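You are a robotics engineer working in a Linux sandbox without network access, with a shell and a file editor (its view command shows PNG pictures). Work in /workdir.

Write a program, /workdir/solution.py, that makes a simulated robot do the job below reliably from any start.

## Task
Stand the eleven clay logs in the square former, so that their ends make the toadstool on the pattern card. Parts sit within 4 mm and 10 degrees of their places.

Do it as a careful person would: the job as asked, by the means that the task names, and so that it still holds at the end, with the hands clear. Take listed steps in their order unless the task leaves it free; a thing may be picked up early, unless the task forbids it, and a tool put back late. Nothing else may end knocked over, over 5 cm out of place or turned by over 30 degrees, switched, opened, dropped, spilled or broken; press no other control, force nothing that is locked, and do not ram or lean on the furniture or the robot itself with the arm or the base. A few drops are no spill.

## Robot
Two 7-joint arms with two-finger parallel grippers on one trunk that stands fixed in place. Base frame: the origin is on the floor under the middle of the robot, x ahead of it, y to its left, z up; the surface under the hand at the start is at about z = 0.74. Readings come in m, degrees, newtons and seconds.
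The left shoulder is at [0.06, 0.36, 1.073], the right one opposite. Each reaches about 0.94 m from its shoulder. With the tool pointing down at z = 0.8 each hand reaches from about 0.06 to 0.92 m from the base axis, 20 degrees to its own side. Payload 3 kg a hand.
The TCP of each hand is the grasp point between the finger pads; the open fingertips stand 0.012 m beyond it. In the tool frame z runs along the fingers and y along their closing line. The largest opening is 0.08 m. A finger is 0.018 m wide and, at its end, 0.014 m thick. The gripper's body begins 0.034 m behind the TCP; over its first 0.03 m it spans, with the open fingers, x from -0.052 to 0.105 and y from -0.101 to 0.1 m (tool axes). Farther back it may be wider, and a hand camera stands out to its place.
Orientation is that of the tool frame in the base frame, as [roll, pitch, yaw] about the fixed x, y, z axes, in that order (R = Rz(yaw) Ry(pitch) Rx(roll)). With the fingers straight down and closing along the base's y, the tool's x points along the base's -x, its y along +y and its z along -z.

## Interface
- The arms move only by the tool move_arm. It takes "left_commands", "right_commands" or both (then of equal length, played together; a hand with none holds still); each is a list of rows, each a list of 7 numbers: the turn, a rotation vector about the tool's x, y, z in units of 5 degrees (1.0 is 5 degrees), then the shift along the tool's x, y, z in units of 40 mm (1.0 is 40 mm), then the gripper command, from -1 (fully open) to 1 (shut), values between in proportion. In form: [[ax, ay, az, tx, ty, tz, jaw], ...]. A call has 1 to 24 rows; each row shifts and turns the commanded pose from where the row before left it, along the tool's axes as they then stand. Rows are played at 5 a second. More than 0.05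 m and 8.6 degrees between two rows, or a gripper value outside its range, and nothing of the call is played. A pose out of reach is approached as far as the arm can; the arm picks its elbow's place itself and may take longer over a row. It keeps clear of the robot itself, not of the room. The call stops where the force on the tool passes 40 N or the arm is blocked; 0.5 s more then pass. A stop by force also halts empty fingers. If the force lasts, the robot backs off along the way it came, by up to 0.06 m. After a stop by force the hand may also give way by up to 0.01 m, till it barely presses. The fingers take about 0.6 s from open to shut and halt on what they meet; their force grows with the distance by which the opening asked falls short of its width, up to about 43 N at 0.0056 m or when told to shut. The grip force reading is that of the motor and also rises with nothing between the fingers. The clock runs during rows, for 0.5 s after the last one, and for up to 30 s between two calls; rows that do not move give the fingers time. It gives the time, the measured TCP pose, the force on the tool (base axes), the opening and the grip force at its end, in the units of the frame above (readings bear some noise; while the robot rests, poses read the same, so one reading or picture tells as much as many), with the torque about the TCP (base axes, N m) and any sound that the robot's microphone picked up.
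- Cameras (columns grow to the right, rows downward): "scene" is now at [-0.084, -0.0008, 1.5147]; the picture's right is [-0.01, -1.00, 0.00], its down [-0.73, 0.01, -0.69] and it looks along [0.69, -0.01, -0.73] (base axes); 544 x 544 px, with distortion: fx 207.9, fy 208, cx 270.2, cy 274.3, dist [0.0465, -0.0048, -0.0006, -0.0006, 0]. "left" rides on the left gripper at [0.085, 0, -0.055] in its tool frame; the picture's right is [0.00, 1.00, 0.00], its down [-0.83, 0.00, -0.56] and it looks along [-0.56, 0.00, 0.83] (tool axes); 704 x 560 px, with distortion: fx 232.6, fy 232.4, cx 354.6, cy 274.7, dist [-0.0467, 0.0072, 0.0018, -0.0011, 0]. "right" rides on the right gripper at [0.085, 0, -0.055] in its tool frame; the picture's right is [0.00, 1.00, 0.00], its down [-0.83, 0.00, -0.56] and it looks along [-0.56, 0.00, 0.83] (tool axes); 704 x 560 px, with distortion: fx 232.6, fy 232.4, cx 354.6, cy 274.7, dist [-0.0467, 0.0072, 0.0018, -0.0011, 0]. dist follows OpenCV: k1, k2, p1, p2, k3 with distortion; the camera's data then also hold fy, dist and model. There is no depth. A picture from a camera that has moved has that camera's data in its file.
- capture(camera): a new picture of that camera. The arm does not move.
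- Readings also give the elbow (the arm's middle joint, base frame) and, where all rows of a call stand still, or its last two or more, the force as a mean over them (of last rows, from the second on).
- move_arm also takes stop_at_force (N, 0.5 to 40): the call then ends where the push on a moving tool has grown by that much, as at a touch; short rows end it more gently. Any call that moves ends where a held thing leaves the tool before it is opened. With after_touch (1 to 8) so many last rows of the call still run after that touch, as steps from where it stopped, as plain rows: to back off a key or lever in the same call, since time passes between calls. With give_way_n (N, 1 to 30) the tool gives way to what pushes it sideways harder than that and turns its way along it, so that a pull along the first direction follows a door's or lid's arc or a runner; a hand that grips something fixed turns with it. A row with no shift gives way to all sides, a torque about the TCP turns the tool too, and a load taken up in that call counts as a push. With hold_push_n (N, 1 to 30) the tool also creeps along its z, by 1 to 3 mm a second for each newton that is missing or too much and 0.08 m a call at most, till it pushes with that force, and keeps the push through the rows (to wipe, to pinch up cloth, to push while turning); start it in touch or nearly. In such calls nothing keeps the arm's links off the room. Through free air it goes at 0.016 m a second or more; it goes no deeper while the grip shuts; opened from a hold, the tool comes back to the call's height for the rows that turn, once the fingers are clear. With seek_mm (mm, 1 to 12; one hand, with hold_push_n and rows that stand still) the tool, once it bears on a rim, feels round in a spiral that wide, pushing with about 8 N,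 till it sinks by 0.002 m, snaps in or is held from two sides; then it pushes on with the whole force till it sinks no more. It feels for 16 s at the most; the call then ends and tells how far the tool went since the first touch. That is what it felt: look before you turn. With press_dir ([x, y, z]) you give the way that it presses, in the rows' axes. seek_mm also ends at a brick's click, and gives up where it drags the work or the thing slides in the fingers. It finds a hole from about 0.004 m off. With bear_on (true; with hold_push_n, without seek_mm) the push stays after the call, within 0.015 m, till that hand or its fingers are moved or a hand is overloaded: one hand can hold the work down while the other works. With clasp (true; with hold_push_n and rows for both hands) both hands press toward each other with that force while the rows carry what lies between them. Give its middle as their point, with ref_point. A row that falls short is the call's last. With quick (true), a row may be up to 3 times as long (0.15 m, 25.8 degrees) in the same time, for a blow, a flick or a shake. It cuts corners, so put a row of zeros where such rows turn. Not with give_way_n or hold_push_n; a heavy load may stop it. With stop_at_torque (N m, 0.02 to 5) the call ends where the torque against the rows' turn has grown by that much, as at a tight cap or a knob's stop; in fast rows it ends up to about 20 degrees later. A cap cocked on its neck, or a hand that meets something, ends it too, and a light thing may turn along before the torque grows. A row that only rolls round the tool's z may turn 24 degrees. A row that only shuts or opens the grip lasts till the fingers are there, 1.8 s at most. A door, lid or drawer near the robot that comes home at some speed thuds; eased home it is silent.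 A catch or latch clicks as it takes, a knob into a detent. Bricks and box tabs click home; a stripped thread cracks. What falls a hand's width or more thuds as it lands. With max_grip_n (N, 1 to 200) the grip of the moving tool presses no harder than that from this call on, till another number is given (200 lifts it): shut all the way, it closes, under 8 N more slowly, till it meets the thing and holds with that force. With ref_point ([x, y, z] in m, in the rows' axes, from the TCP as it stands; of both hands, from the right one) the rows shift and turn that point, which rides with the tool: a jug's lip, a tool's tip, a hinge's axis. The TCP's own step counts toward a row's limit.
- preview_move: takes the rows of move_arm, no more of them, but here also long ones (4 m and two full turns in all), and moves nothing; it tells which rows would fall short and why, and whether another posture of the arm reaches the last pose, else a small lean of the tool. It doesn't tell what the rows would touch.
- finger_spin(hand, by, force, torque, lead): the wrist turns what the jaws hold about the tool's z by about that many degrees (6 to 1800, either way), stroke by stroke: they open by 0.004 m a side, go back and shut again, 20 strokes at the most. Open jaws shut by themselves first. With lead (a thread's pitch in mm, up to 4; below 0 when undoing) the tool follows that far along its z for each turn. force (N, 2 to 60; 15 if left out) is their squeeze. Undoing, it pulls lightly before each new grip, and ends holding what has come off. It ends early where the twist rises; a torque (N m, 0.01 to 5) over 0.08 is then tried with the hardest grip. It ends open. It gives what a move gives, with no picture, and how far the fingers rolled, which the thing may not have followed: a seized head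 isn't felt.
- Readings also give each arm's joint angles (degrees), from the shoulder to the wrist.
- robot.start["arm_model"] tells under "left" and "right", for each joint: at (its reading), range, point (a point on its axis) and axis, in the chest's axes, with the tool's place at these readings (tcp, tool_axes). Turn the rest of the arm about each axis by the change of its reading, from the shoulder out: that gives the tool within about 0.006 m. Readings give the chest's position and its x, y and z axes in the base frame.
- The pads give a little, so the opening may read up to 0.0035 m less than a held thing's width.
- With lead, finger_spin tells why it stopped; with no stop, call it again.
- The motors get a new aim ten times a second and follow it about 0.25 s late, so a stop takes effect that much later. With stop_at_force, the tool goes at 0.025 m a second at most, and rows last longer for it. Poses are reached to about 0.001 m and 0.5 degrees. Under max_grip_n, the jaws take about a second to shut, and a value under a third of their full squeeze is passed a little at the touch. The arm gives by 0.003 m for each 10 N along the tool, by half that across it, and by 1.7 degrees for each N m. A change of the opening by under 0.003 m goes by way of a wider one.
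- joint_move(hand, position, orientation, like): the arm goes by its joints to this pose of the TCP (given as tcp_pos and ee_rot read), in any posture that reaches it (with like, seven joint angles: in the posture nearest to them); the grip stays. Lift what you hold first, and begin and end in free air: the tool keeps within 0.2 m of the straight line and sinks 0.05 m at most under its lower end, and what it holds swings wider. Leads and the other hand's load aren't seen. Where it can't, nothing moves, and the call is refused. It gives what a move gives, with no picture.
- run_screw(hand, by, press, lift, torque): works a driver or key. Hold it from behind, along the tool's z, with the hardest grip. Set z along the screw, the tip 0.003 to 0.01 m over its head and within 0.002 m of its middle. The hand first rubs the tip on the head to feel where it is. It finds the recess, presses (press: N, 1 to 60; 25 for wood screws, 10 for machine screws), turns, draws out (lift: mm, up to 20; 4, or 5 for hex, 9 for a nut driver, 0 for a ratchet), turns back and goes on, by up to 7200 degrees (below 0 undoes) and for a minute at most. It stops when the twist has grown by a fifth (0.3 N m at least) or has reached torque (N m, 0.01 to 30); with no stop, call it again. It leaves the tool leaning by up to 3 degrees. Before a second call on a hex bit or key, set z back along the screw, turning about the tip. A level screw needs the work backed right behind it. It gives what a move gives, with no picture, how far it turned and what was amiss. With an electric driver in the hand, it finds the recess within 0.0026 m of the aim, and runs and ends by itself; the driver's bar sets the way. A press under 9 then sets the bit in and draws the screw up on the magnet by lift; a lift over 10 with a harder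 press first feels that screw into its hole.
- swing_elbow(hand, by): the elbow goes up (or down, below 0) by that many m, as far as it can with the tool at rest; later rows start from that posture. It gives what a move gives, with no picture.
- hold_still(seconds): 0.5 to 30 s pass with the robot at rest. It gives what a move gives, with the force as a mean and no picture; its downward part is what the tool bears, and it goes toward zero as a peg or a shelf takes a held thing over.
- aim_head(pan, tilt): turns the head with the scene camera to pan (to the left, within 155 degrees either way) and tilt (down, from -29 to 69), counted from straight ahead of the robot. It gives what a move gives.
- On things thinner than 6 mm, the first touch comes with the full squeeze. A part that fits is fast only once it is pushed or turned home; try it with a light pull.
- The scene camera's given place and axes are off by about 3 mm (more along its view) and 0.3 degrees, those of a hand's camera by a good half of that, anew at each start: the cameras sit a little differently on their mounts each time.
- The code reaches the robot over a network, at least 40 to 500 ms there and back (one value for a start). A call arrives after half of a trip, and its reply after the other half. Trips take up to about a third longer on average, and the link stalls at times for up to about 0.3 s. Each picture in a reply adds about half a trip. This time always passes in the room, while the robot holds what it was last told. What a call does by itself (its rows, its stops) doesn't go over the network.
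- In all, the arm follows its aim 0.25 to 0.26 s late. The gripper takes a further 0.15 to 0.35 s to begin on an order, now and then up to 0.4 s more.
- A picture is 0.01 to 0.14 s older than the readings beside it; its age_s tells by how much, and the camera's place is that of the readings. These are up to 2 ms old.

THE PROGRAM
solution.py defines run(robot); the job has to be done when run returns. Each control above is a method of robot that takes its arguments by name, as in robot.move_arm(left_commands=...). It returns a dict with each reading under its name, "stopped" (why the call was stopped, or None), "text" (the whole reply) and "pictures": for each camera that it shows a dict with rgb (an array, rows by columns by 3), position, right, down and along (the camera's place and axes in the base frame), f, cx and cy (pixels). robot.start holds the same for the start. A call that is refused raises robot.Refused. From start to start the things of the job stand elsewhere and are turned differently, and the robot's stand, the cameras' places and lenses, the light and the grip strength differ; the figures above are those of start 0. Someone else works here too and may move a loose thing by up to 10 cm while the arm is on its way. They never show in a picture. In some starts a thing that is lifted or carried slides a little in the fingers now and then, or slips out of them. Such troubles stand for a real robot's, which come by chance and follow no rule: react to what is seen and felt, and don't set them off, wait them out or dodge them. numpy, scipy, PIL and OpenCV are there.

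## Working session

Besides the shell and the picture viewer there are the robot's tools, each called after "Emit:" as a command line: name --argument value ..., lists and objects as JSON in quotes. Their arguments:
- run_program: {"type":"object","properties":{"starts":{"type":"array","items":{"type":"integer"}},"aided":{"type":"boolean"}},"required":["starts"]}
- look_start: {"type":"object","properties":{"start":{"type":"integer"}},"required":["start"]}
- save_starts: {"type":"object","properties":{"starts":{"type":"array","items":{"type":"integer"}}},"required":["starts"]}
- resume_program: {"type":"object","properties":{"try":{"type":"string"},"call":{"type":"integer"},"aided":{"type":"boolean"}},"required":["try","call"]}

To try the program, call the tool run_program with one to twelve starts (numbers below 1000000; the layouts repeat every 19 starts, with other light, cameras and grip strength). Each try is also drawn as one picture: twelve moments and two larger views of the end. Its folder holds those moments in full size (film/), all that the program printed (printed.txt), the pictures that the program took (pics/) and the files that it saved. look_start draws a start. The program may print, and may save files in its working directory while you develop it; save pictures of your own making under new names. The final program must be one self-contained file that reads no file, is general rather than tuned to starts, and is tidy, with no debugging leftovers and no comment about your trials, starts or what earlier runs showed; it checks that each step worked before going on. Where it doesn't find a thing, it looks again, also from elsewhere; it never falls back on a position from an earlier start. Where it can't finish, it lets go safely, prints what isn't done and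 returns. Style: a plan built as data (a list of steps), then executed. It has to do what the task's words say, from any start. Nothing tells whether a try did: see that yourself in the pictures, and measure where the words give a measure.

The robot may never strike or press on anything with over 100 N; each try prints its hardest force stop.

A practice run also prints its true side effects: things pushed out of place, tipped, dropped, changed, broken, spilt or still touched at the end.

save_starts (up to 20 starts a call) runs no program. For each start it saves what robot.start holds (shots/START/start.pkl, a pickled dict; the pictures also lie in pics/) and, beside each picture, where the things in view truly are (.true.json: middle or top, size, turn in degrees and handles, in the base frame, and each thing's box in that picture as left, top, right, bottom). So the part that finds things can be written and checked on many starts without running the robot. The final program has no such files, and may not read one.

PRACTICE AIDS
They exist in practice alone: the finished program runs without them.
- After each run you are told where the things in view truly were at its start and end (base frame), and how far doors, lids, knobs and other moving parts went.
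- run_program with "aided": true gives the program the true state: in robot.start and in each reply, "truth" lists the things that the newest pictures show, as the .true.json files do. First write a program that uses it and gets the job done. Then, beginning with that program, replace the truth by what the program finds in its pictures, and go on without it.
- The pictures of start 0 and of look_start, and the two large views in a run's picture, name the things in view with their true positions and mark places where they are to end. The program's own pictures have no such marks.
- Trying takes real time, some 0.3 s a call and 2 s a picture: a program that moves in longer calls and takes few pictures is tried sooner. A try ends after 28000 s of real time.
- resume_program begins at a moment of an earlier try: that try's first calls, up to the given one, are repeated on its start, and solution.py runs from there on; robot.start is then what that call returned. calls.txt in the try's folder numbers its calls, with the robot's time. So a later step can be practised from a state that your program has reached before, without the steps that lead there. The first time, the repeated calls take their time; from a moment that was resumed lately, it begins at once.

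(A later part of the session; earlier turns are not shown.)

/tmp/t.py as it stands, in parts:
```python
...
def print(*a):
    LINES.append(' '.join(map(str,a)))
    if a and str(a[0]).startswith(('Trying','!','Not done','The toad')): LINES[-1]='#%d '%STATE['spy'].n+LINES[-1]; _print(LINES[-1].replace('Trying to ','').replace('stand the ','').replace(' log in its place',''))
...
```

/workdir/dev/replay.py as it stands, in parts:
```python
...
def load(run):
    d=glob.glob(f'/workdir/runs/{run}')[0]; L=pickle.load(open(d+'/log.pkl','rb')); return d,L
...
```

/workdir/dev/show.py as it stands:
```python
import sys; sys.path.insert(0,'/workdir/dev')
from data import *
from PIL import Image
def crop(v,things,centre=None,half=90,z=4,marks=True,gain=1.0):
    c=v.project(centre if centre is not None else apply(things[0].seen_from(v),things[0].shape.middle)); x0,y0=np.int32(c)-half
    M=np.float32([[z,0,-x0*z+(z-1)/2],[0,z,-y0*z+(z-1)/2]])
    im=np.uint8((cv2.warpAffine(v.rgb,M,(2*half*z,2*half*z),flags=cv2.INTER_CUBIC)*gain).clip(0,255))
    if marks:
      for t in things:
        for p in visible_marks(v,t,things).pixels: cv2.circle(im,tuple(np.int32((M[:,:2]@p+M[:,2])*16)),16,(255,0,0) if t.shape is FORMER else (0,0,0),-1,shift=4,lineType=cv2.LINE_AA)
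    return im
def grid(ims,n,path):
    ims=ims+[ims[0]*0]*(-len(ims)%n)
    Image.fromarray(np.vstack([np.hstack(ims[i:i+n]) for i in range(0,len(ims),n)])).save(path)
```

```bash
cd /workdir/dev; export OMP_NUM_THREADS=1; python - <<'E'
from replay import *
for run,rs in (('031_start88',(range(63,71),range(82,89),range(150,156))),('031_start89',(range(396,404),))):
  d,L=load(run)
  for r in rs:
    for e in L:
        if e[1] in r if e[0] in('move','look') else False:
            print(e[:2],*( (np.array(e[3]),np.array(e[4]),e[5],e[6],e[8],e[9]) if e[0]=='move' else [(k,t['centre'],t['tilt']) for k,t in e[7].items() if k in('brown',)]))
    print()
E
cat e25.py; grep -B4 -A3 "#403" ../runs/031_start89/log.txt | cut -c1-200
```

```text
('look', 63) ('brown', [0.669, -0.006, 0.752], 78)
('move', 64) [0.67 0.   0.76] [167.8  -4.4 -51.2] 0.0474 [-0.6, 0.1, -1.1] None 201.2
('move', 65) [0.67 0.   0.76] [167.8  -4.4 -51.7] 0.0474 [0.0, 0.3, -0.5] None 202.3
('move', 66) [0.67 0.   0.76] [167.8  -4.3 -51.7] 0.0389 [-0.1, 0.3, 0.5] None 203.5
('move', 67) [ 0.5  -0.28  0.81] [-179.8   20.1  -30.3] 0.0389 [0.8, -0.2, -1.2] None 207.2
('move', 68) [ 0.5  -0.28  0.81] [-179.8   20.1  -30.3] 0.0389 [0.9, -0.1, -0.2] None 208.9
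('move', 69) [ 0.53 -0.38  0.92] [-179.8   12.5  -86.7] 0.0166 [0.1, 0.3, 0.3] stopped in row 12 (right hand): the held thing left the tool; the commanded pose is now the measured one 212.0
('move', 70) [ 0.53 -0.38  0.92] [-179.8   12.5  -86.6] 0.0001 [0.1, 0.9, 0.5] None 212.9

('move', 82) [ 0.52 -0.41  0.81] [ 179.6    0.4 -175.6] 0.0798 [-0.7, 0.4, 0.1] None 250.1
('look', 83) ('brown', [0.535, -0.413, 0.746], 90)
('move', 84) [ 0.52 -0.42  0.76] [ 179.6   -0.4 -175.5] 0.0798 [0.1, -1.3, -0.7] None 253.8
('move', 85) [ 0.52 -0.41  0.76] [ 179.6   -0.4 -175. ] 0.0798 [0.4, 0.5, -0.6] None 254.8
('move', 86) [ 0.52 -0.41  0.76] [ 179.6   -0.4 -175. ] 0.0633 [1.3, 0.3, 0.2] None 256.3
('move', 87) [ 0.52 -0.34  0.85] [-179.7   -0.1  156.3] 0.0227 [-0.1, 0.4, 1.1] stopped in row 9 (right hand): the held thing left the tool; the commanded pose is now the measured one 258.7
('move', 88) [ 0.52 -0.35  0.85] [-179.7   -0.1  156.2] 0.0 [-0.1, -0.5, -0.1] None 259.5

('look', 150) ('brown', [0.464, -0.344, 0.746], 90)
('move', 151) [ 0.46 -0.33  0.75] [-180.    -0.2  -31.1] 0.0799 [-0.5, -0.3, -0.5] None 420.5
('move', 152) [ 0.46 -0.33  0.75] [-180.    -0.2  -31.1] 0.0799 [0.6, 0.4, 0.1] None 421.5
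('move', 153) [ 0.46 -0.33  0.75] [-180.    -0.1  -31.1] 0.063 [0.4, -0.5, 0.0] None 423.0
('move', 154) [ 0.47 -0.33  0.85] [179.8   0.5 -51.6] 0.0221 [0.0, 0.8, -0.7] stopped in row 8 (right hand): the held thing left the tool; the commanded pose is now the measured one 425.1
('move', 155) [ 0.47 -0.33  0.85] [179.9   0.5 -51.7] 0.0 [0.3, 0.2, -0.4] None 426.0

('move', 397) [0.6  0.04 0.82] [-159.9   30.4  160.1] 0.0184 [-0.4, 0.4, -0.2] None 948.1
('look', 398) ('brown', [0.702, -0.086, 0.77], 0)
('move', 399) [0.6  0.04 0.77] [-162.2   29.8  158.8] 0.0184 [0.4, -1.1, -0.3] None 951.7
('move', 400) [0.6  0.04 0.77] [-162.2   29.8  158.8] 0.0184 [-0.1, 0.6, 0.1] None 952.8
('move', 401) [0.6  0.04 0.77] [-162.2   29.8  158.8] 0.0028 [0.2, 0.6, 0.7] None 954.5
('move', 402) [0.61 0.04 0.85] [-167.2   12.   170.4] 0.0 [-0.9, 0.1, 0.5] stopped in row 8 (left hand): the held thing left the tool; the commanded pose is now the measured one 956.8
('move', 403) [0.61 0.04 0.85] [-167.2   12.   170.3] 0.0 [0.2, -0.3, -0.2] None 957.6

import sys; sys.path.insert(0,'/workdir/dev')
from replay import *
import types
run,name=sys.argv[1:3]; d,L=load(run); spot=np.array(eval(sys.argv[3]))
job=Job(types.SimpleNamespace(start=pickle.load(open('/workdir/shots/%d/start.pkl'%(int(run.split('start')[1])%19),'rb'))))
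room=[e for e in L if e[0]=='room'][-1]; job.card=Thing(CARD,room[1]); job.furniture=room[2]
v=mk(d,[e for e in L if e[0]=='look'][-1]); job.former=v.former; job.logs=v.logs
print(job.card.pose[:3,3])
job.lost={name:Thing(SHAPES[name],flat_pose(0.5,0,TABLE,0))}; job.logs.pop(name,None)
print(job.identify(SHAPES[name].colour,spot,[mk(d,e) for e in [e for e in L if e[0]=='look' and e[11]=='look_at'][-4:]]))
log=job.logs[name]; print(log.pose,apply(log.pose,log.shape.corners).max(0))
S=list(job.turning(name).shifts(log.pose)); pk=job.picking(name)
print(len(S),sum(pk(s.hold)<math.inf for c,s in S))
print([(round(float(c+pk(s.hold)),1),round(yaw_of(log.pose@s.hold.tool)/DEG),round(s.hold.width*1e3)) for c,s in rough_shifts(log,job.arms) if pk(s.hold)<math.inf])
      former 0.58 (2.0 0.4 0.0|0.0 0.0 0.7)
   #398 measure yellow 1 0.79 err centre [-0.6  1.2  0.8] tilt 90 vs 89 
   width 2.8 (-0.3 -0.1 -0.4|0.0 0.0 0.0)
   #402 STOP stopped in row 8 (left hand): the held thing left the tool; the commanded pose is now the measured one [0.6076, 0.0394, 0.8467] [-0.9, 0.1, 0.5] []
#403 Trying to stand the yellow log in its place: the yellow log slipped out of the fingers.
      former 0.56 (0.1 -0.1 0.0|0.0 0.0 0.4)
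   #412 measure brown 4 0.71 err (1.4 -0.6 0.8|-0.0 1.4 2.1) at (0.8 0.2 0.8|-0.0 1.4 0.8)
   #412 measure large red 4 0.87 err (1.2 0.4 0.7|0.7 -0.5 0.9) at (0.8 0.8 0.7|0.7 -0.5 0.6)
```

```bash
cd /workdir; ls; ls dev; wc -l src/*.py; cat src/10_head.py src/20_geom.py
```

```text
dev
pics
runs
shots
solution.py
src
start0
v
base.py
build.sh
c2.pkl
c3.pkl
calib2.py
calib3.py
calib4.py
calib_shapes.py
cam.py
card.py
colours.py
data.py
drop.sh
e1.py
e10.py
e11.py
e12.py
e13.py
e14.py
e15.py
e16.py
e17.py
e18.py
e19.py
e2.py
e20.py
e21.py
e22.py
e23.py
e24.py
e25.py
e26.py
e27.py
e28.py
e28b.py
e29.py
e3.py
e30.py
e31.py
e32.py
e4.py
e40.py
e41.py
e42.py
e43.py
e44.py
e45.py
e46.py
e47.py
e48.py
e49.py
e5.py
e50.py
e51.py
e52.py
e6.py
e7.py
e8.py
e9.py
ed.py
final.py
final_a.py
grips.py
lib.py
mont.py
moved.py
old
ov.py
replay.py
room0.pkl
room1.pkl
room10.pkl
room11.pkl
room12.pkl
room13.pkl
room14.pkl
room15.pkl
room16.pkl
room17.pkl
room18.pkl
room2.pkl
room3.pkl
room4.pkl
room5.pkl
room6.pkl
room7.pkl
room8.pkl
room9.pkl
show.py
t_calib.py
t_drop.py
t_grip.py
t_log.py
t_shape.py
t_survey.py
t_touch.py
t_track.py
   79 src/10_head.py
  287 src/20_geom.py
  182 src/30_view.py
   66 src/35_fit.py
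  213 src/40_find.py
  119 src/50_arm.py
  248 src/60_plan.py
  287 src/70_job.py
  335 src/80_work.py
 1816 total
"""Stand eleven clay logs in the square former so that their ends show the toadstool.

Lengths are in metres and angles in radians unless a name says otherwise. A pose is a 4 x 4 matrix.
"""
import itertools
import math
from collections import Counter
from contextlib import suppress
from dataclasses import dataclass, replace
from functools import cache, cached_property, partial
from typing import Callable

import cv2
import numpy as np
from scipy import ndimage
from scipy.linalg import block_diag
from scipy.spatial import ConvexHull
from scipy.spatial.transform import Rotation

MM = 0.001
DEG = math.pi / 180
HANDS = ("left", "right")
UP = np.array([0.0, 0.0, 1.0])
TABLE = 0.74
MAX_OPENING, FINGERTIP, PAD_END, PAD_HALF = 80 * MM, 12 * MM, 9 * MM, 8.7 * MM

LOG_HEIGHT = 40 * MM
LOG_INSET = 0.5 * MM
LOG_TIP = 0.6 * MM
INNER, OUTER, FLANGE = 36 * MM, 42.2 * MM, 54.7 * MM
LEDGE, FLOOR, RIM, BEVEL = 9 * MM, 10 * MM, 32 * MM, 1.6 * MM
CARD_WIDTH, CARD_LENGTH, CARD_LEAN = 0.42, 0.305, 30 * DEG
PRINT_SCALE, PRINT_MIDDLE = 3.11, (0.071, 0.134)
BLOCK_HALF, BLOCK_HEIGHT, PIN_HEIGHT = (0.075, 0.03), 0.028, 0.15

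# The cells of the card: colour, and corners in mm (anticlockwise, the cap towards +y).
CELLS = {
    "yellow": ("yellow", [(-36, 36), (-36, 7), (-30, 20), (-19, 31), (-7, 36)]),
    "curved blue": ("blue", [(36, 36), (7, 36), (19, 31), (30, 20), (36, 7)]),
    "large red": ("red", [(-15, 7), (6, 7), (19, 31), (7, 36), (-7, 36), (-19, 31)]),
    "small red": ("red", [(-36, 7), (-15, 7), (-19, 31), (-30, 20)]),
    "medium red": ("red", [(6, 7), (36, 7), (30, 20), (19, 31)]),
    "brown": ("brown", [(-36, 7), (-9, -5), (6, -5), (36, 7)]),
    "small blue": ("blue", [(-36, -23), (-15, -23), (-9, -5), (-36, 7)]),
    "cream": ("cream", [(-15, -23), (7, -23), (6, -5), (-9, -5)]),
    "large blue": ("blue", [(7, -23), (36, -23), (36, 7), (6, -5)]),
    "dark green": ("dark green", [(-36, -36), (3, -36), (12, -23), (-36, -23)]),
    "light green": ("light green", [(3, -36), (36, -36), (36, -23), (12, -23)]),
}

# The white spots on the cap: middle and radius in mm.
SPOTS = {
    "large red": [(8, 28, 3), (-7, 26, 4.4), (0, 14, 3.2)],
    "small red": [(-23.2, 15.6, 3.6)],
    "medium red": [(19, 20, 3.6), (28, 12, 2.4)],
}

# Where the pads sit flat on a log, the best way first: closing direction in degrees, and the point between them in mm.
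GRIPS = {
    "yellow": [(135, -30.2, 30.4)],
    "curved blue": [(45, 30.2, 30.4)],
    "large red": [(0, 0, 28), (90, -1.7, 21.5), (152, -4.3, 23)],
    "small red": [(90, -21.5, 18.7), (155, -22.5, 13.7)],
    "medium red": [(90, 19.1, 18.8), (152, 24.4, 13.7), (45, 16.3, 15.5)],
    "brown": [(90, -1.5, 1)],
    "small blue": [(0, -22.6, -6), (66, -29.8, -10.6)],
    "cream": [(161.6, -2.9, -19.7), (90, -1.8, -14)],
    "large blue": [(0, 21, -10), (112, 30.3, -10.2)],
    "dark green": [(90, -14.7, -29.5)],
    "light green": [(90, 22, -29.5)],
}

# Colours as log(red / green) and log(blue / green), with the white of the palm as zero, and how far they may stray.
TINTS = {
    "yellow": (0.19, -1.06, 0.25), "blue": (-0.35, 0.17, 0.10), "red": (0.90, -0.11, 0.35),
    "brown": (0.32, -0.40, 0.11), "cream": (0.065, -0.185, 0.055), "dark green": (-0.53, -0.50, 0.17),
    "light green": (-0.30, -0.79, 0.18), "wood": (0.26, -0.39, 0.09), "grey": (0.0, -0.01, 0.055),
}
SHEEN = 0.78  # where clay mirrors a lamp, this share of its colour is left


# ---------------------------------------------------------------- geometry

def cheapest(options, extra=lambda option: 0, limit=math.inf):
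    """Of (cost, option) pairs the cheapest under the limit, with an extra cost that is only reckoned where it matters."""
    best = (math.inf, None)
    for cost, option in sorted(options, key=lambda pair: pair[0]):
        if cost >= min(best[0], limit):
            break
        best = min(best, (cost + extra(option), option), key=lambda pair: pair[0])
    return best


def pose_of(rotation=np.eye(3), position=(0, 0, 0)):
    pose = np.eye(4)
    pose[:3, :3], pose[:3, 3] = rotation, position
    return pose


def turn(vector):
    return cv2.Rodrigues(np.array(vector, float))[0]


def flat_pose(x, y, z, yaw):
    return pose_of(turn(UP * yaw), (x, y, z))


def shifted(pose, step):
    return pose_of(pose[:3, :3], pose[:3, 3] + step)


def raised(pose, by):
    return shifted(pose, UP * by)


def nudged(pose, step):
    """The pose after a shift and a turn about its own origin, both in the outer axes."""
    return pose_of(turn(step[3:]) @ pose[:3, :3], pose[:3, 3] + step[:3])


def inverse(pose):
    return pose_of(pose[:3, :3].T, -pose[:3, :3].T @ pose[:3, 3])


def apply(pose, points):
    return points @ pose[:3, :3].T + pose[:3, 3]


def yaw_of(pose):
    return math.atan2(pose[1, 0], pose[0, 0])


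def lean_of(pose):
    return math.acos(np.clip(pose[2, 2], -1, 1))


def wrap(angle, period=2 * math.pi):
    return (angle + period / 2) % period - period / 2


def unit(vectors):
    return vectors / np.maximum(np.linalg.norm(vectors, axis=-1, keepdims=True), 1e-12)


def difference(a, b):
    """The shift and the rotation vector that take pose a to pose b, in the outer axes."""
    return b[:3, 3] - a[:3, 3], cv2.Rodrigues(b[:3, :3] @ a[:3, :3].T)[0].ravel()


def apart(a, b, shift, rotation):
    """Whether two poses differ by more than this shift or this turn."""
    return bool((np.linalg.norm(difference(a, b), axis=1) > (shift, rotation)).any())


def angles(stop, step, start=0):
    """A range of angles that is given in degrees."""
    return np.radians(np.arange(start, stop, step))


def level(angle):
    return np.array([math.cos(angle), math.sin(angle), 0.0])


def outward_normals(polygon):
    sides = unit(np.roll(polygon, -1, 0) - polygon)
    return np.c_[sides[:, 1], -sides[:, 0]]


def facings(polygon):
    """The directions in which the longer sides of a polygon's hull face."""
    hull = polygon[ConvexHull(polygon).vertices]
    x, y = outward_normals(hull)[np.linalg.norm(np.roll(hull, -1, 0) - hull, axis=1) > 4 * MM].T
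    return np.arctan2(y, x) % (2 * math.pi)


def log_outline(cell):
    """A log is a little smaller than its cell, and its sharpest corners are blunt."""
    after = outward_normals(cell)
    before = np.roll(after, 1, 0)
    corners = cell - LOG_INSET * (after + before) / (1 + (after * before).sum(1))[:, None]
    outline = []
    for i, corner in enumerate(corners):
        back, on = unit(corners[i - 1] - corner), unit(corners[(i + 1) % len(corners)] - corner)
        gape = np.linalg.norm(back - on)
        outline += [corner + back * LOG_TIP / gape, corner + on * LOG_TIP / gape] if gape < 0.5 else [corner]
    return np.array(outline)


def convex_pieces(polygon):
    if cv2.isContourConvex(np.float32(polygon / MM)):
        return [polygon]
    return [polygon[[0, i, i + 1]] for i in range(1, len(polygon) - 1)]


def band(polygon, nearest, farthest, spacing):
    """Grid points at a distance inside the polygon's edge (below 0: outside it)."""
    low, high = polygon.min(0) + min(nearest, 0), polygon.max(0) - min(nearest, 0)
    grid = itertools.product(*(np.arange(a, b, spacing) for a, b in zip(low, high)))
    contour = np.float32(polygon / MM)
    return np.array([point for point in grid
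                     if nearest <= cv2.pointPolygonTest(contour, np.divide(point, MM), True) * MM <= farthest])


def stacked(points, *heights):
    return np.array([(x, y, z) for z in heights for x, y in points])


def prism(polygon, low, high):
    return stacked(polygon, low, high)


def box(xs, ys, zs):
    return np.array(list(itertools.product(xs, ys, zs)), float)


def square(half):
    return half * np.array([(-1, -1), (1, -1), (1, 1), (-1, 1)], float)


class Solid:
    """Convex pieces, with points along the edges that a camera can make out."""

    def __init__(self, pieces, edges=(), spacing=1.2 * MM, crease_weight=0.2, bright_above=math.inf):
        self.pieces, self.crease_weight = pieces, crease_weight
        self.corners = np.vstack(pieces)
        self.middle = (self.corners.min(0) + self.corners.max(0)) / 2
        self.radius = np.linalg.norm(self.corners - self.middle, axis=1).max()
        self.planes = [np.unique(ConvexHull(piece).equations.round(7), axis=0) for piece in pieces]
        rows = [np.r_[a + (b - a) * share, unit(b - a), one, other]
                for a, b, one, other in edges
                for count in [int(np.linalg.norm(b - a) / spacing)]
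                for share in (np.arange(1, count) / max(count, 1))]
        rows = np.array(rows).reshape(-1, 12)
        self.points, self.tangents, self.face, self.other_face = (rows[:, i:i + 3] for i in (0, 3, 6, 9))
        self.skin = self.points[::2]
        self.bright = self.points[:, 2] > bright_above

    def gaps(self, pose, points):
        """About how far each point lies outside this solid."""
        points = apply(inverse(pose), points)
        return np.min([(points @ planes[:, :3].T + planes[:, 3]).max(1) for planes in self.planes], axis=0)

    def hides(self, pose, eye, points, margin):
        """Which of the points lie behind this solid, grown by the margin, as seen from the eye."""
        back = inverse(pose)
        eye, points = apply(back, eye), apply(back, points)
        hidden = np.zeros(len(points), bool)
        for planes in self.planes:
            start = planes[:, :3] @ eye + planes[:, 3] - margin
            rate = (points - eye) @ planes[:, :3].T
            share = -start / np.where(np.abs(rate) < 1e-12, 1e-12, rate)
            enters = np.where(rate <= -1e-12, share, 0).max(1)
            hidden |= enters < np.where(rate > -1e-12, share, 1).min(1).clip(max=1)
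        return hidden


def ring_edges(polygon, z, cap, sides=None):
    normals = np.c_[outward_normals(polygon), np.zeros(len(polygon))] if sides is None else sides
    ring = prism(polygon, z, z)[:len(polygon)]
    return [(ring[i], ring[(i + 1) % len(ring)], cap, normals[i]) for i in range(len(ring))]


def prism_edges(polygon, low, high):
    normals = np.c_[outward_normals(polygon), np.zeros(len(polygon))]
    upright = [(np.r_[corner, low], np.r_[corner, high], normals[i - 1], normals[i]) for i, corner in enumerate(polygon)]
    return ring_edges(polygon, high, UP) + ring_edges(polygon, low, -UP) + upright


def spot_edges(middle, radius):
    ends = [[middle + level(angle) * radius + level(angle + math.pi / 2) * side * 1.3 * MM for side in (-1, 1)]
            for angle in angles(360, 24)]
    return [(a, b, UP, np.zeros(3)) for a, b in ends]


class LogShape(Solid):
    """A log's frame has the axes of the card, and its origin at the centre of the foot."""

    def __init__(self, name):
        self.name, self.colour = name, CELLS[name][0]
        outline = log_outline(np.array(CELLS[name][1]) * MM)
        moments = cv2.moments(np.float32(outline / MM))
        self.home = np.array([moments["m10"], moments["m01"]]) / moments["m00"] * MM
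        self.outline = outline - self.home
        self.core = stacked(band(self.outline, 1.2 * MM, 4 * MM, 3 * MM), 4 * MM, 20 * MM, 36 * MM)
        self.top = stacked(band(self.outline, 1.2 * MM, 4 * MM, 1.5 * MM), LOG_HEIGHT)
        edges = prism_edges(self.outline, 0, LOG_HEIGHT)
        for x, y, radius in np.reshape(SPOTS.get(name, []), (-1, 3)) * MM:
            edges += spot_edges(np.r_[(x, y) - self.home, LOG_HEIGHT], radius)
        super().__init__([prism(piece, 0, LOG_HEIGHT) for piece in convex_pieces(self.outline)], edges)
        self.skin = np.vstack([self.skin, stacked(band(self.outline, 2 * MM, 1, 6 * MM), 0, LOG_HEIGHT)])

    def lowest(self, pose):
        return apply(pose, self.corners)[:, 2].min()

    @cached_property
    def flip(self):
        """The half turn that swaps the log's ends and leaves it looking almost the same, if there is one."""
        flips = (pose_of(turn(level(angle) * math.pi), UP * LOG_HEIGHT) for angle in angles(180, 1))
        return cheapest([(self.gaps(flip, self.corners).max(), flip) for flip in flips], limit=1.2 * MM)[1]

    def other_way_up(self, pose):
        return raised(pose @ self.flip, self.lowest(pose) - self.lowest(pose @ self.flip))

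    def set_down(self, rotation):
        """The pose in which the log, so turned, touches the floor with its middle over the origin."""
        x, y, _ = rotation @ UP * LOG_HEIGHT / 2
        return pose_of(rotation, (-x, -y, -(self.corners @ rotation[2]).min()))

    @cached_property
    def rests(self):
        """Ways to put the log down, upright first: each as its pose, the one it comes to rest in, and how far it falls."""
        rolls = np.unique(np.r_[angles(360, 6), facings(self.outline)].round(4))
        poses = [self.set_down(turn((0, math.pi / 2, 0)) @ turn(-UP * roll)) for roll in rolls]
        heights = np.array([pose[2, 3] for pose in poses])
        lower = np.arange(len(rolls)) + np.argmin([np.roll(heights, by) for by in (1, 0, -1)], axis=0) - 1
        ends = np.arange(len(rolls))
        for _ in rolls:
            ends = lower[ends] % len(rolls)
        return ([(np.eye(4), 0, 0.0), (self.set_down(turn((math.pi, 0, 0))), 1, 0.0)]
                + list(zip(poses, ends + 2, heights - heights[ends])))


def former_shape():
    """The former's frame has its origin under its middle."""
    wall = box((-OUTER, OUTER), (INNER, OUTER), (LEDGE, RIM - BEVEL))
    wall = np.vstack([wall, box((-OUTER, OUTER), (INNER + BEVEL, OUTER), (RIM,))])
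    walls = [wall @ turn(UP * k * math.pi / 2).T for k in range(4)]
    inward = -np.c_[outward_normals(square(1)), np.zeros(4)]
    edges = (prism_edges(square(FLANGE), 0, LEDGE)[:8] + ring_edges(square(OUTER), RIM, UP)
             + prism_edges(square(OUTER), LEDGE, RIM)[8:] + ring_edges(square(INNER + BEVEL), RIM, UP, inward))
    return Solid(walls + [prism(square(FLANGE), 0, LEDGE)], edges, 2 * MM, 1.0, RIM - 0.1 * MM)


def on_card(across, up):
    """Points on the card's face. The card's frame is at the middle of its foot, with x pointing away behind it."""
    return np.stack([up * math.sin(CARD_LEAN), across, up * math.cos(CARD_LEAN)], -1)


def on_print(points):
    return on_card(PRINT_MIDDLE[0] - PRINT_SCALE * points[:, 0], PRINT_MIDDLE[1] + PRINT_SCALE * points[:, 1])


def card_shape():
    face = on_card(np.array([-1, 1, 1, -1]) * CARD_WIDTH / 2, np.array([0, 0, 1, 1]) * CARD_LENGTH)
    front = turn((0, CARD_LEAN, 0)) @ (-1, 0, 0)
    rings = [face] + [on_print(np.array(corners) * MM) for _, corners in CELLS.values()]
    edges = [(a, b, front, front) for ring in rings for a, b in zip(ring, np.roll(ring, -1, 0))]
    return Solid([np.vstack([face, face - front * 3 * MM])], edges, 8 * MM, 1.0)


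def hand_shape(opening):
    """The fingers and the palm in the tool frame, as far as the hand's own camera sees them."""
    pieces = [box((-30 * MM, 24 * MM), (-150 * MM, 150 * MM), (-90 * MM, -34 * MM))]
    for side in (-1, 1):
        def across(*offsets):
            return [side * (opening / 2 + offset * MM) for offset in offsets]
        pieces.append(box((-8.7 * MM, 8.7 * MM), across(0, 14), (-6 * MM, 11.5 * MM)))
        pieces.append(np.vstack([box((-9 * MM, 9 * MM), across(9, 16), (-4 * MM,)),
                                 box((-11 * MM, 11 * MM), across(15, 30), (-24 * MM, -34 * MM))]))
    return Solid(pieces)


SHAPES = {name: LogShape(name) for name in CELLS}
FORMER, CARD = former_shape(), card_shape()
BLOCK = Solid([prism(square(1) * BLOCK_HALF, 0, BLOCK_HEIGHT)],
              prism_edges(square(1) * BLOCK_HALF, 0, BLOCK_HEIGHT), 4 * MM)
```

```bash
cd /workdir; cat src/60_plan.py
```

```text
# ---------------------------------------------------------------- choosing grips and ways

GRIP_DEPTH = 7 * MM
LOG_TOPS = FLOOR + LOG_HEIGHT
CARRY = TABLE + LOG_TOPS + LOG_HEIGHT + FINGERTIP + 6 * MM
PITCHES = np.radians([0, -7, 7, -14, 14, -22, 22, -30, 30, -38, -45])
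RELAY_COST = 9


def hand_boxes(opening):
    """The hand as boxes in the tool frame: their middles and their half sizes."""
    half = opening / MM / 2
    fingers = np.array([[(-9, half, -4), (9, half + 15, 12)], [(-10, half + 3, -14), (10, half + 23, -4)],
                        [(-11, half + 6, -34), (11, half + 31, -14)]])
    body = [[(-35, -102, -110), (35, 102, -34)], [(-53, -30, -110), (60, 30, -34)], [(60, -30, -110), (100, 30, -52)],
            [(60, -30, -110), (107, 30, -60)], [(-70, -70, -300), (70, 70, -110)]]
    boxes = np.concatenate([fingers, fingers * (1, -1, 1), body]) * MM
    return boxes.mean(1), np.ptp(boxes, axis=1) / 2


def hand_depth(downs, opening):
    """How far the hand reaches beyond its grasp point in each of these directions of the tool frame."""
    middles, halves = hand_boxes(opening)
    return (downs @ middles.T + np.abs(downs) @ halves.T).max(-1)


def furniture(card, block):
    """Points on the tall things: the card with its stand, the pin block with its pins, and the card behind that."""
    across, up = np.meshgrid(np.linspace(-0.5, 0.5, 36) * CARD_WIDTH, np.linspace(0, CARD_LENGTH, 26))
    face = on_card(across.ravel(), up.ravel())
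    sides = face[np.abs(face[:, 1]) > CARD_WIDTH / 2 - 1 * MM]
    stand = np.vstack([face] + [sides + (back, 0, 0) for back in np.arange(0.015, 0.19, 0.015)])
    clouds = [apply(card.pose, stand)]
    if block:
        pins = stacked(band(square(1) * (0.056, 0.008), -1 * MM, 1, 8 * MM), *np.linspace(0, PIN_HEIGHT, 11))
        aside = np.sign(block.pose[1, 3] - card.pose[1, 3]) * (CARD_WIDTH / 2 - 0.07)
        clouds += [apply(block.pose, np.vstack([BLOCK.skin, pins])), face + (card.pose[0, 3], block.pose[1, 3] + aside, TABLE)]
    return np.vstack(clouds)


class Room:
    """What a hand has to keep clear of, as points, each with a berth of its own."""

    def __init__(self, fixed, things):
        self.points = np.vstack([fixed] + [apply(thing.pose, thing.shape.skin) for thing in things])
        self.berths = np.where(np.arange(len(self.points)) < len(fixed), 5 * MM, 0)

    def clearance(self, arm, pose, opening):
        middles, halves = hand_boxes(opening)
        points = apply(inverse(pose), self.points)
        near = (np.abs(points[:, :2]) < 0.125).all(1) & (points[:, 2] < 0.03)
        gaps = (np.abs(points[near, None] - middles) - halves).max(2).min(1) - self.berths[near]
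        wrist = arm.wrist(pose)
        at_wrist = min(np.linalg.norm(self.points - wrist, axis=1).min(), wrist[2] - TABLE) - WRIST_RADIUS
        return min(gaps.min(initial=1), at_wrist, pose[2, 3] - hand_depth(-pose[2, :3], opening) - TABLE + 3 * MM)


@dataclass(eq=False)
class Hold:
    """A way for an arm to hold a log: the tool's pose in the log's frame, and the width between the pads."""
    tool: np.ndarray
    width: float
    cost: float
    firm: bool = False
    arm: Arm = None


@dataclass(eq=False)
class Shift:
    """A move on the table: the hold, the way the log is put down, the way it comes to rest, and the holds for then."""
    hold: Hold
    put: np.ndarray
    rest: np.ndarray
    then: list


def for_arms(holds, arms):
    return [replace(hold, arm=arm) for hold in holds for arm in arms]


def pinch(outline, angle, low, high):
    """What pads that close along this angle take of an outline, between two distances to the left of its origin.

    Gives the middle along the closing line, the width, and the angle of friction that the grip needs.
    """
    ring = np.linspace(outline, np.roll(outline, -1, 0), 150).reshape(-1, 2)
    along, left = (ring @ turn(UP * angle)[:2, :2]).T
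    inside, wider = (np.abs(left - (low + high) / 2) < (high - low) / 2 + extra for extra in (0, 1.5 * MM))
    if not inside.any():
        return 0.0, 0.0, math.inf
    ends = np.array([along[inside].min(), along[inside].max()])
    slope = np.abs(ends - (along[wider].min(), along[wider].max())).max() / (1.5 * MM)
    one, other = (left[inside & (np.abs(along - end) < 0.15 * MM)] for end in ends)
    return ends.mean(), np.ptp(ends), math.atan(slope) + math.atan2(np.abs(one[:, None] - other).min(), np.ptp(ends))


def upright_holds(shape):
    """Holds from above on a standing log: the flat grips, and less sure ones that only friction keeps."""
    def at(angle, left):
        return pinch(shape.outline, angle, left - PAD_HALF, left + PAD_HALF)

    grips = [(angle * DEG, (np.array(point) * MM - shape.home) @ level((angle + 90) * DEG)[:2], rank * 1.5, True)
             for rank, (angle, *point) in enumerate(GRIPS[shape.name])]
    for angle in angles(180, 12):
        cost, left = min((at(angle, left)[2] / (5 * DEG) + abs(left) / (6 * MM), left) for left in np.arange(-15, 16, 3) * MM)
        if cost < 4.5:
            grips.append((angle, left, 4 + cost, False))
    holds = []
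    for angle, left, cost, firm in grips:
        middle, width, _ = at(angle, left)
        tip = turn(UP * angle) @ (middle, left, LOG_HEIGHT - GRIP_DEPTH)
        for heading, pitch in itertools.product((angle - 90 * DEG, angle + 90 * DEG), PITCHES):
            centring = firm * level(heading) * math.sin(pitch) * 10 * MM  # a leaning pad touches with its lower corner
            holds.append(Hold(tool_pose(tip + centring, heading, pitch) @ pose_of(position=-UP * FINGERTIP), width,
                              cost + abs(pitch) / (8 * DEG), firm))
    return holds


def both_ways(pad, closing, fingers, width, cost):
    """The two holds that have the middle of their pads here, with the camera on either side."""
    return [Hold(pose_of(np.c_[np.cross(axis, fingers), axis, fingers], pad - fingers * (FINGERTIP - PAD_END)), width, cost)
            for axis in (closing, -closing)]


def holds_across(shape):
    """Holds from the side, near an end of the log and with the hand leaning towards that end."""
    holds = []
    for angle in np.r_[angles(360, 15), facings(shape.outline) + math.pi / 2]:
        closing, inward = level(angle), level(angle + math.pi / 2)
        depths = shape.outline @ inward[:2]
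        for depth in np.arange(depths.max() - 2 * MM, depths.min() + 6 * MM, -2.5 * MM):
            middle, width, friction = pinch(shape.outline, angle, depth - 23 * MM, depth - 3 * MM)
            for lean, end in itertools.product(np.radians([0, 16, 32, 38, 45, 52, 58]), (1, -1)) if friction < 28 * DEG else ():
                pad = (closing * middle + inward * (depth - PAD_END * (math.cos(lean) + math.sin(lean)))
                       + UP * (LOG_HEIGHT / 2 + end * (LOG_HEIGHT / 2 - GRIP_DEPTH)))
                holds += both_ways(pad, closing, inward * math.cos(lean) - UP * end * math.sin(lean), width,
                                   (friction / (8 * DEG)) ** 2 + (depths.max() - depth) / (8 * MM))
    return holds


def holds_by_ends(shape):
    holds, face = [], band(shape.outline, 0.5 * MM, 1, 1.5 * MM)
    for angle, back, left in itertools.product(angles(360, 10), np.array([0, 3, 6, 9, 12]) * MM, np.array([-6, 0, 6]) * MM):
        covered = (np.abs(face @ turn(UP * angle)[:2, :2] - (-back, left)) < PAD_HALF).all(1).sum()
        if covered > 12:
            holds += both_ways(turn(UP * angle) @ (-back, left, LOG_HEIGHT / 2), UP, level(angle), LOG_HEIGHT, 40 / covered)
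    return holds


class Turning:
    """How to stand up a log that has fallen over, by putting it down turned and taking it anew."""

    def __init__(self, shape, arms):
        self.shape, self.arms, self.holds = shape, arms, holds_across(shape) + holds_by_ends(shape)
        poses, ends, falls = map(np.array, zip(*shape.rests))
        self.efforts = self.effort(poses)
        to_go = np.where(np.arange(len(poses)) == 0, 0, math.inf)
        for _ in range(5):
            ahead = self.efforts + falls / (4 * MM) + np.max([np.roll(to_go[ends], by) for by in (-1, 0, 1)], axis=0)
            ahead[:, 0] = self.efforts[:, 0]
            self.best_put, self.onward = ahead.argmin(1), ahead.min(1) + [hold.cost for hold in self.holds]
            to_go[1:] = RELAY_COST + (self.efforts[:, 1:] + self.onward[:, None]).min(0)

    def effort(self, poses):
        """For each hold and each pose of the log over a floor at height 0: how hard it is to have the hand there."""
        rows = []
        for hold in self.holds:
            tools = poses[:, 2] @ hold.tool
            clear = tools[:, 3] - hand_depth(-tools[:, :3], hold.width + 14 * MM) > 1.5 * MM
            lean = np.arccos(-tools[:, 2].clip(-1, 1))
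            rows.append(np.where(clear & (lean < 62 * DEG), 2 * (lean / (45 * DEG)) ** 2 + 8 * np.abs(tools[:, 1]), math.inf))
        return np.array(rows)

    def shifts(self, pose):
        """The moves that can be made with the log at this pose, each with its cost up to the standing log."""
        costs, followers = self.effort(raised(pose, -TABLE)[None])[:, 0] + self.onward, cache(self.followers)
        for index in np.flatnonzero(costs < math.inf):
            put, end, _ = self.shape.rests[self.best_put[index]]
            for hold in for_arms([self.holds[index]], self.arms):
                yield costs[index], Shift(hold, put, self.shape.rests[end][0], followers(end))

    def followers(self, rest):
        costs = self.efforts[:, rest] + self.onward
        best = np.argsort(costs)[:6] if rest else []
        return for_arms([replace(self.holds[index], cost=costs[index] - costs.min()) for index in best], self.arms)


def rough_shifts(log, arms):
    """Moves with a hold from above at any heading, in which the log turns as it likes: they only get it out of a corner."""
    put, corners = log.shape.set_down(log.pose[:3, :3]), apply(log.pose, log.shape.corners)
    for heading, pitch, depth in itertools.product(angles(360, 15), PITCHES[::2], (GRIP_DEPTH, 2 * GRIP_DEPTH)):
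        tool = tool_pose((*middle_of(log)[:2], corners[:, 2].max() - depth), heading, pitch)
        across = apply(inverse(tool), corners)[:, 1]
        tool = inverse(log.pose) @ tool @ pose_of(position=(0, (across.min() + across.max()) / 2, -FINGERTIP))
        for hold in for_arms([Hold(tool, np.ptp(across), 0)], arms):
            yield 80 + abs(pitch) / (8 * DEG) - depth / (2 * MM), Shift(hold, put, put, [])


def cost_at(hold, log_pose, room):
    """What it costs to use the hold on a log at this pose, and the opening that the fingers have room for there."""
    tool = log_pose @ hold.tool
    strain = max(hold.arm.strain(raised(tool, by)) for by in (0, 70 * MM))
    if strain < math.inf:
        for cost, gap, margin in ((0, 7 * MM, 4 * MM), (0.7, 4 * MM, 2.5 * MM), (2.5, 2.5 * MM, 1.2 * MM)):
            opening = min(hold.width + 2 * gap, MAX_OPENING)
            if room.clearance(hold.arm, tool, opening) > margin:
                return strain + cost, opening
    return math.inf, 0.0


def free_way(arm, start, goal, room, load=None):
    """Poses that lead to the goal: up, across and down, by a detour towards the robot where that is needed."""
    def over(pose, height, pull):
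        inward = unit(np.array([0.4, 0.12 * arm.side, pose[2, 3]]) - pose[:3, 3])
        return shifted(raised(pose, max(height - pose[2, 3], 0)), inward * pull)

    def clearance(pose):
        return min(room.clearance(arm, pose, arm.asked_opening),
                   load.shape.gaps(pose @ load.pose, room.points).min() - 5 * MM if load else math.inf)

    def risk(way):
        return sum((arm.strain(pose) == math.inf) + 100 * max(3 * MM - clearance(pose), 0) / MM
                   for pose in arm.course(way[0], way[1:-1], 25 * MM)[1:-1])

    detours = ((CARRY, 0), (CARRY, 0.04), (CARRY, 0.09), (CARRY + 0.04, 0.09), (CARRY + 0.09, 0.16))
    return cheapest(((0.1 * rank, [over(start, CARRY, 0), over(start, *detour), over(goal, *detour), over(goal, CARRY, 0), goal])
                     for rank, detour in enumerate(detours)), risk)[1]


def viewpoints(arm, point, room):
    """Up to four poses from which the hand's camera sees the point closely: a steep one, and others from well apart."""
    sight = apply(arm.mount.pose, UP * 0.16)
    poses = [tool_pose(point, heading, pitch) @ pose_of(position=-sight)
             for pitch in np.radians([-30, -15, 0]) for heading in angles(360, 20)]
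    poses = [pose for pose in poses if arm.strain(pose) < 1.5 and room.clearance(arm, pose, MAX_OPENING) > 10 * MM]
    eyes, chosen = np.array([apply(pose, arm.mount.pose[:3, 3]) for pose in poses]), [0][:len(poses)]
    while len(chosen) < min(len(poses), 4):
        chosen.append(np.linalg.norm(eyes[:, None] - eyes[chosen], axis=2).min(1).argmax())
    return sorted((poses[index] for index in chosen), key=arm.heading)


def overheads(arm, point, room):
    """Up to three poses, turned well apart, that have the hand's camera at this point."""
    poses = [tool_pose(point, heading) @ pose_of(position=-arm.mount.pose[:3, 3]) for heading in angles(360, 20)]
    poses = [pose for pose in poses if arm.strain(pose) < 1.5 and room.clearance(arm, pose, MAX_OPENING) > 5 * MM]
    return sorted(poses, key=arm.heading)[::max(len(poses) // 3, 1)][:3]
```

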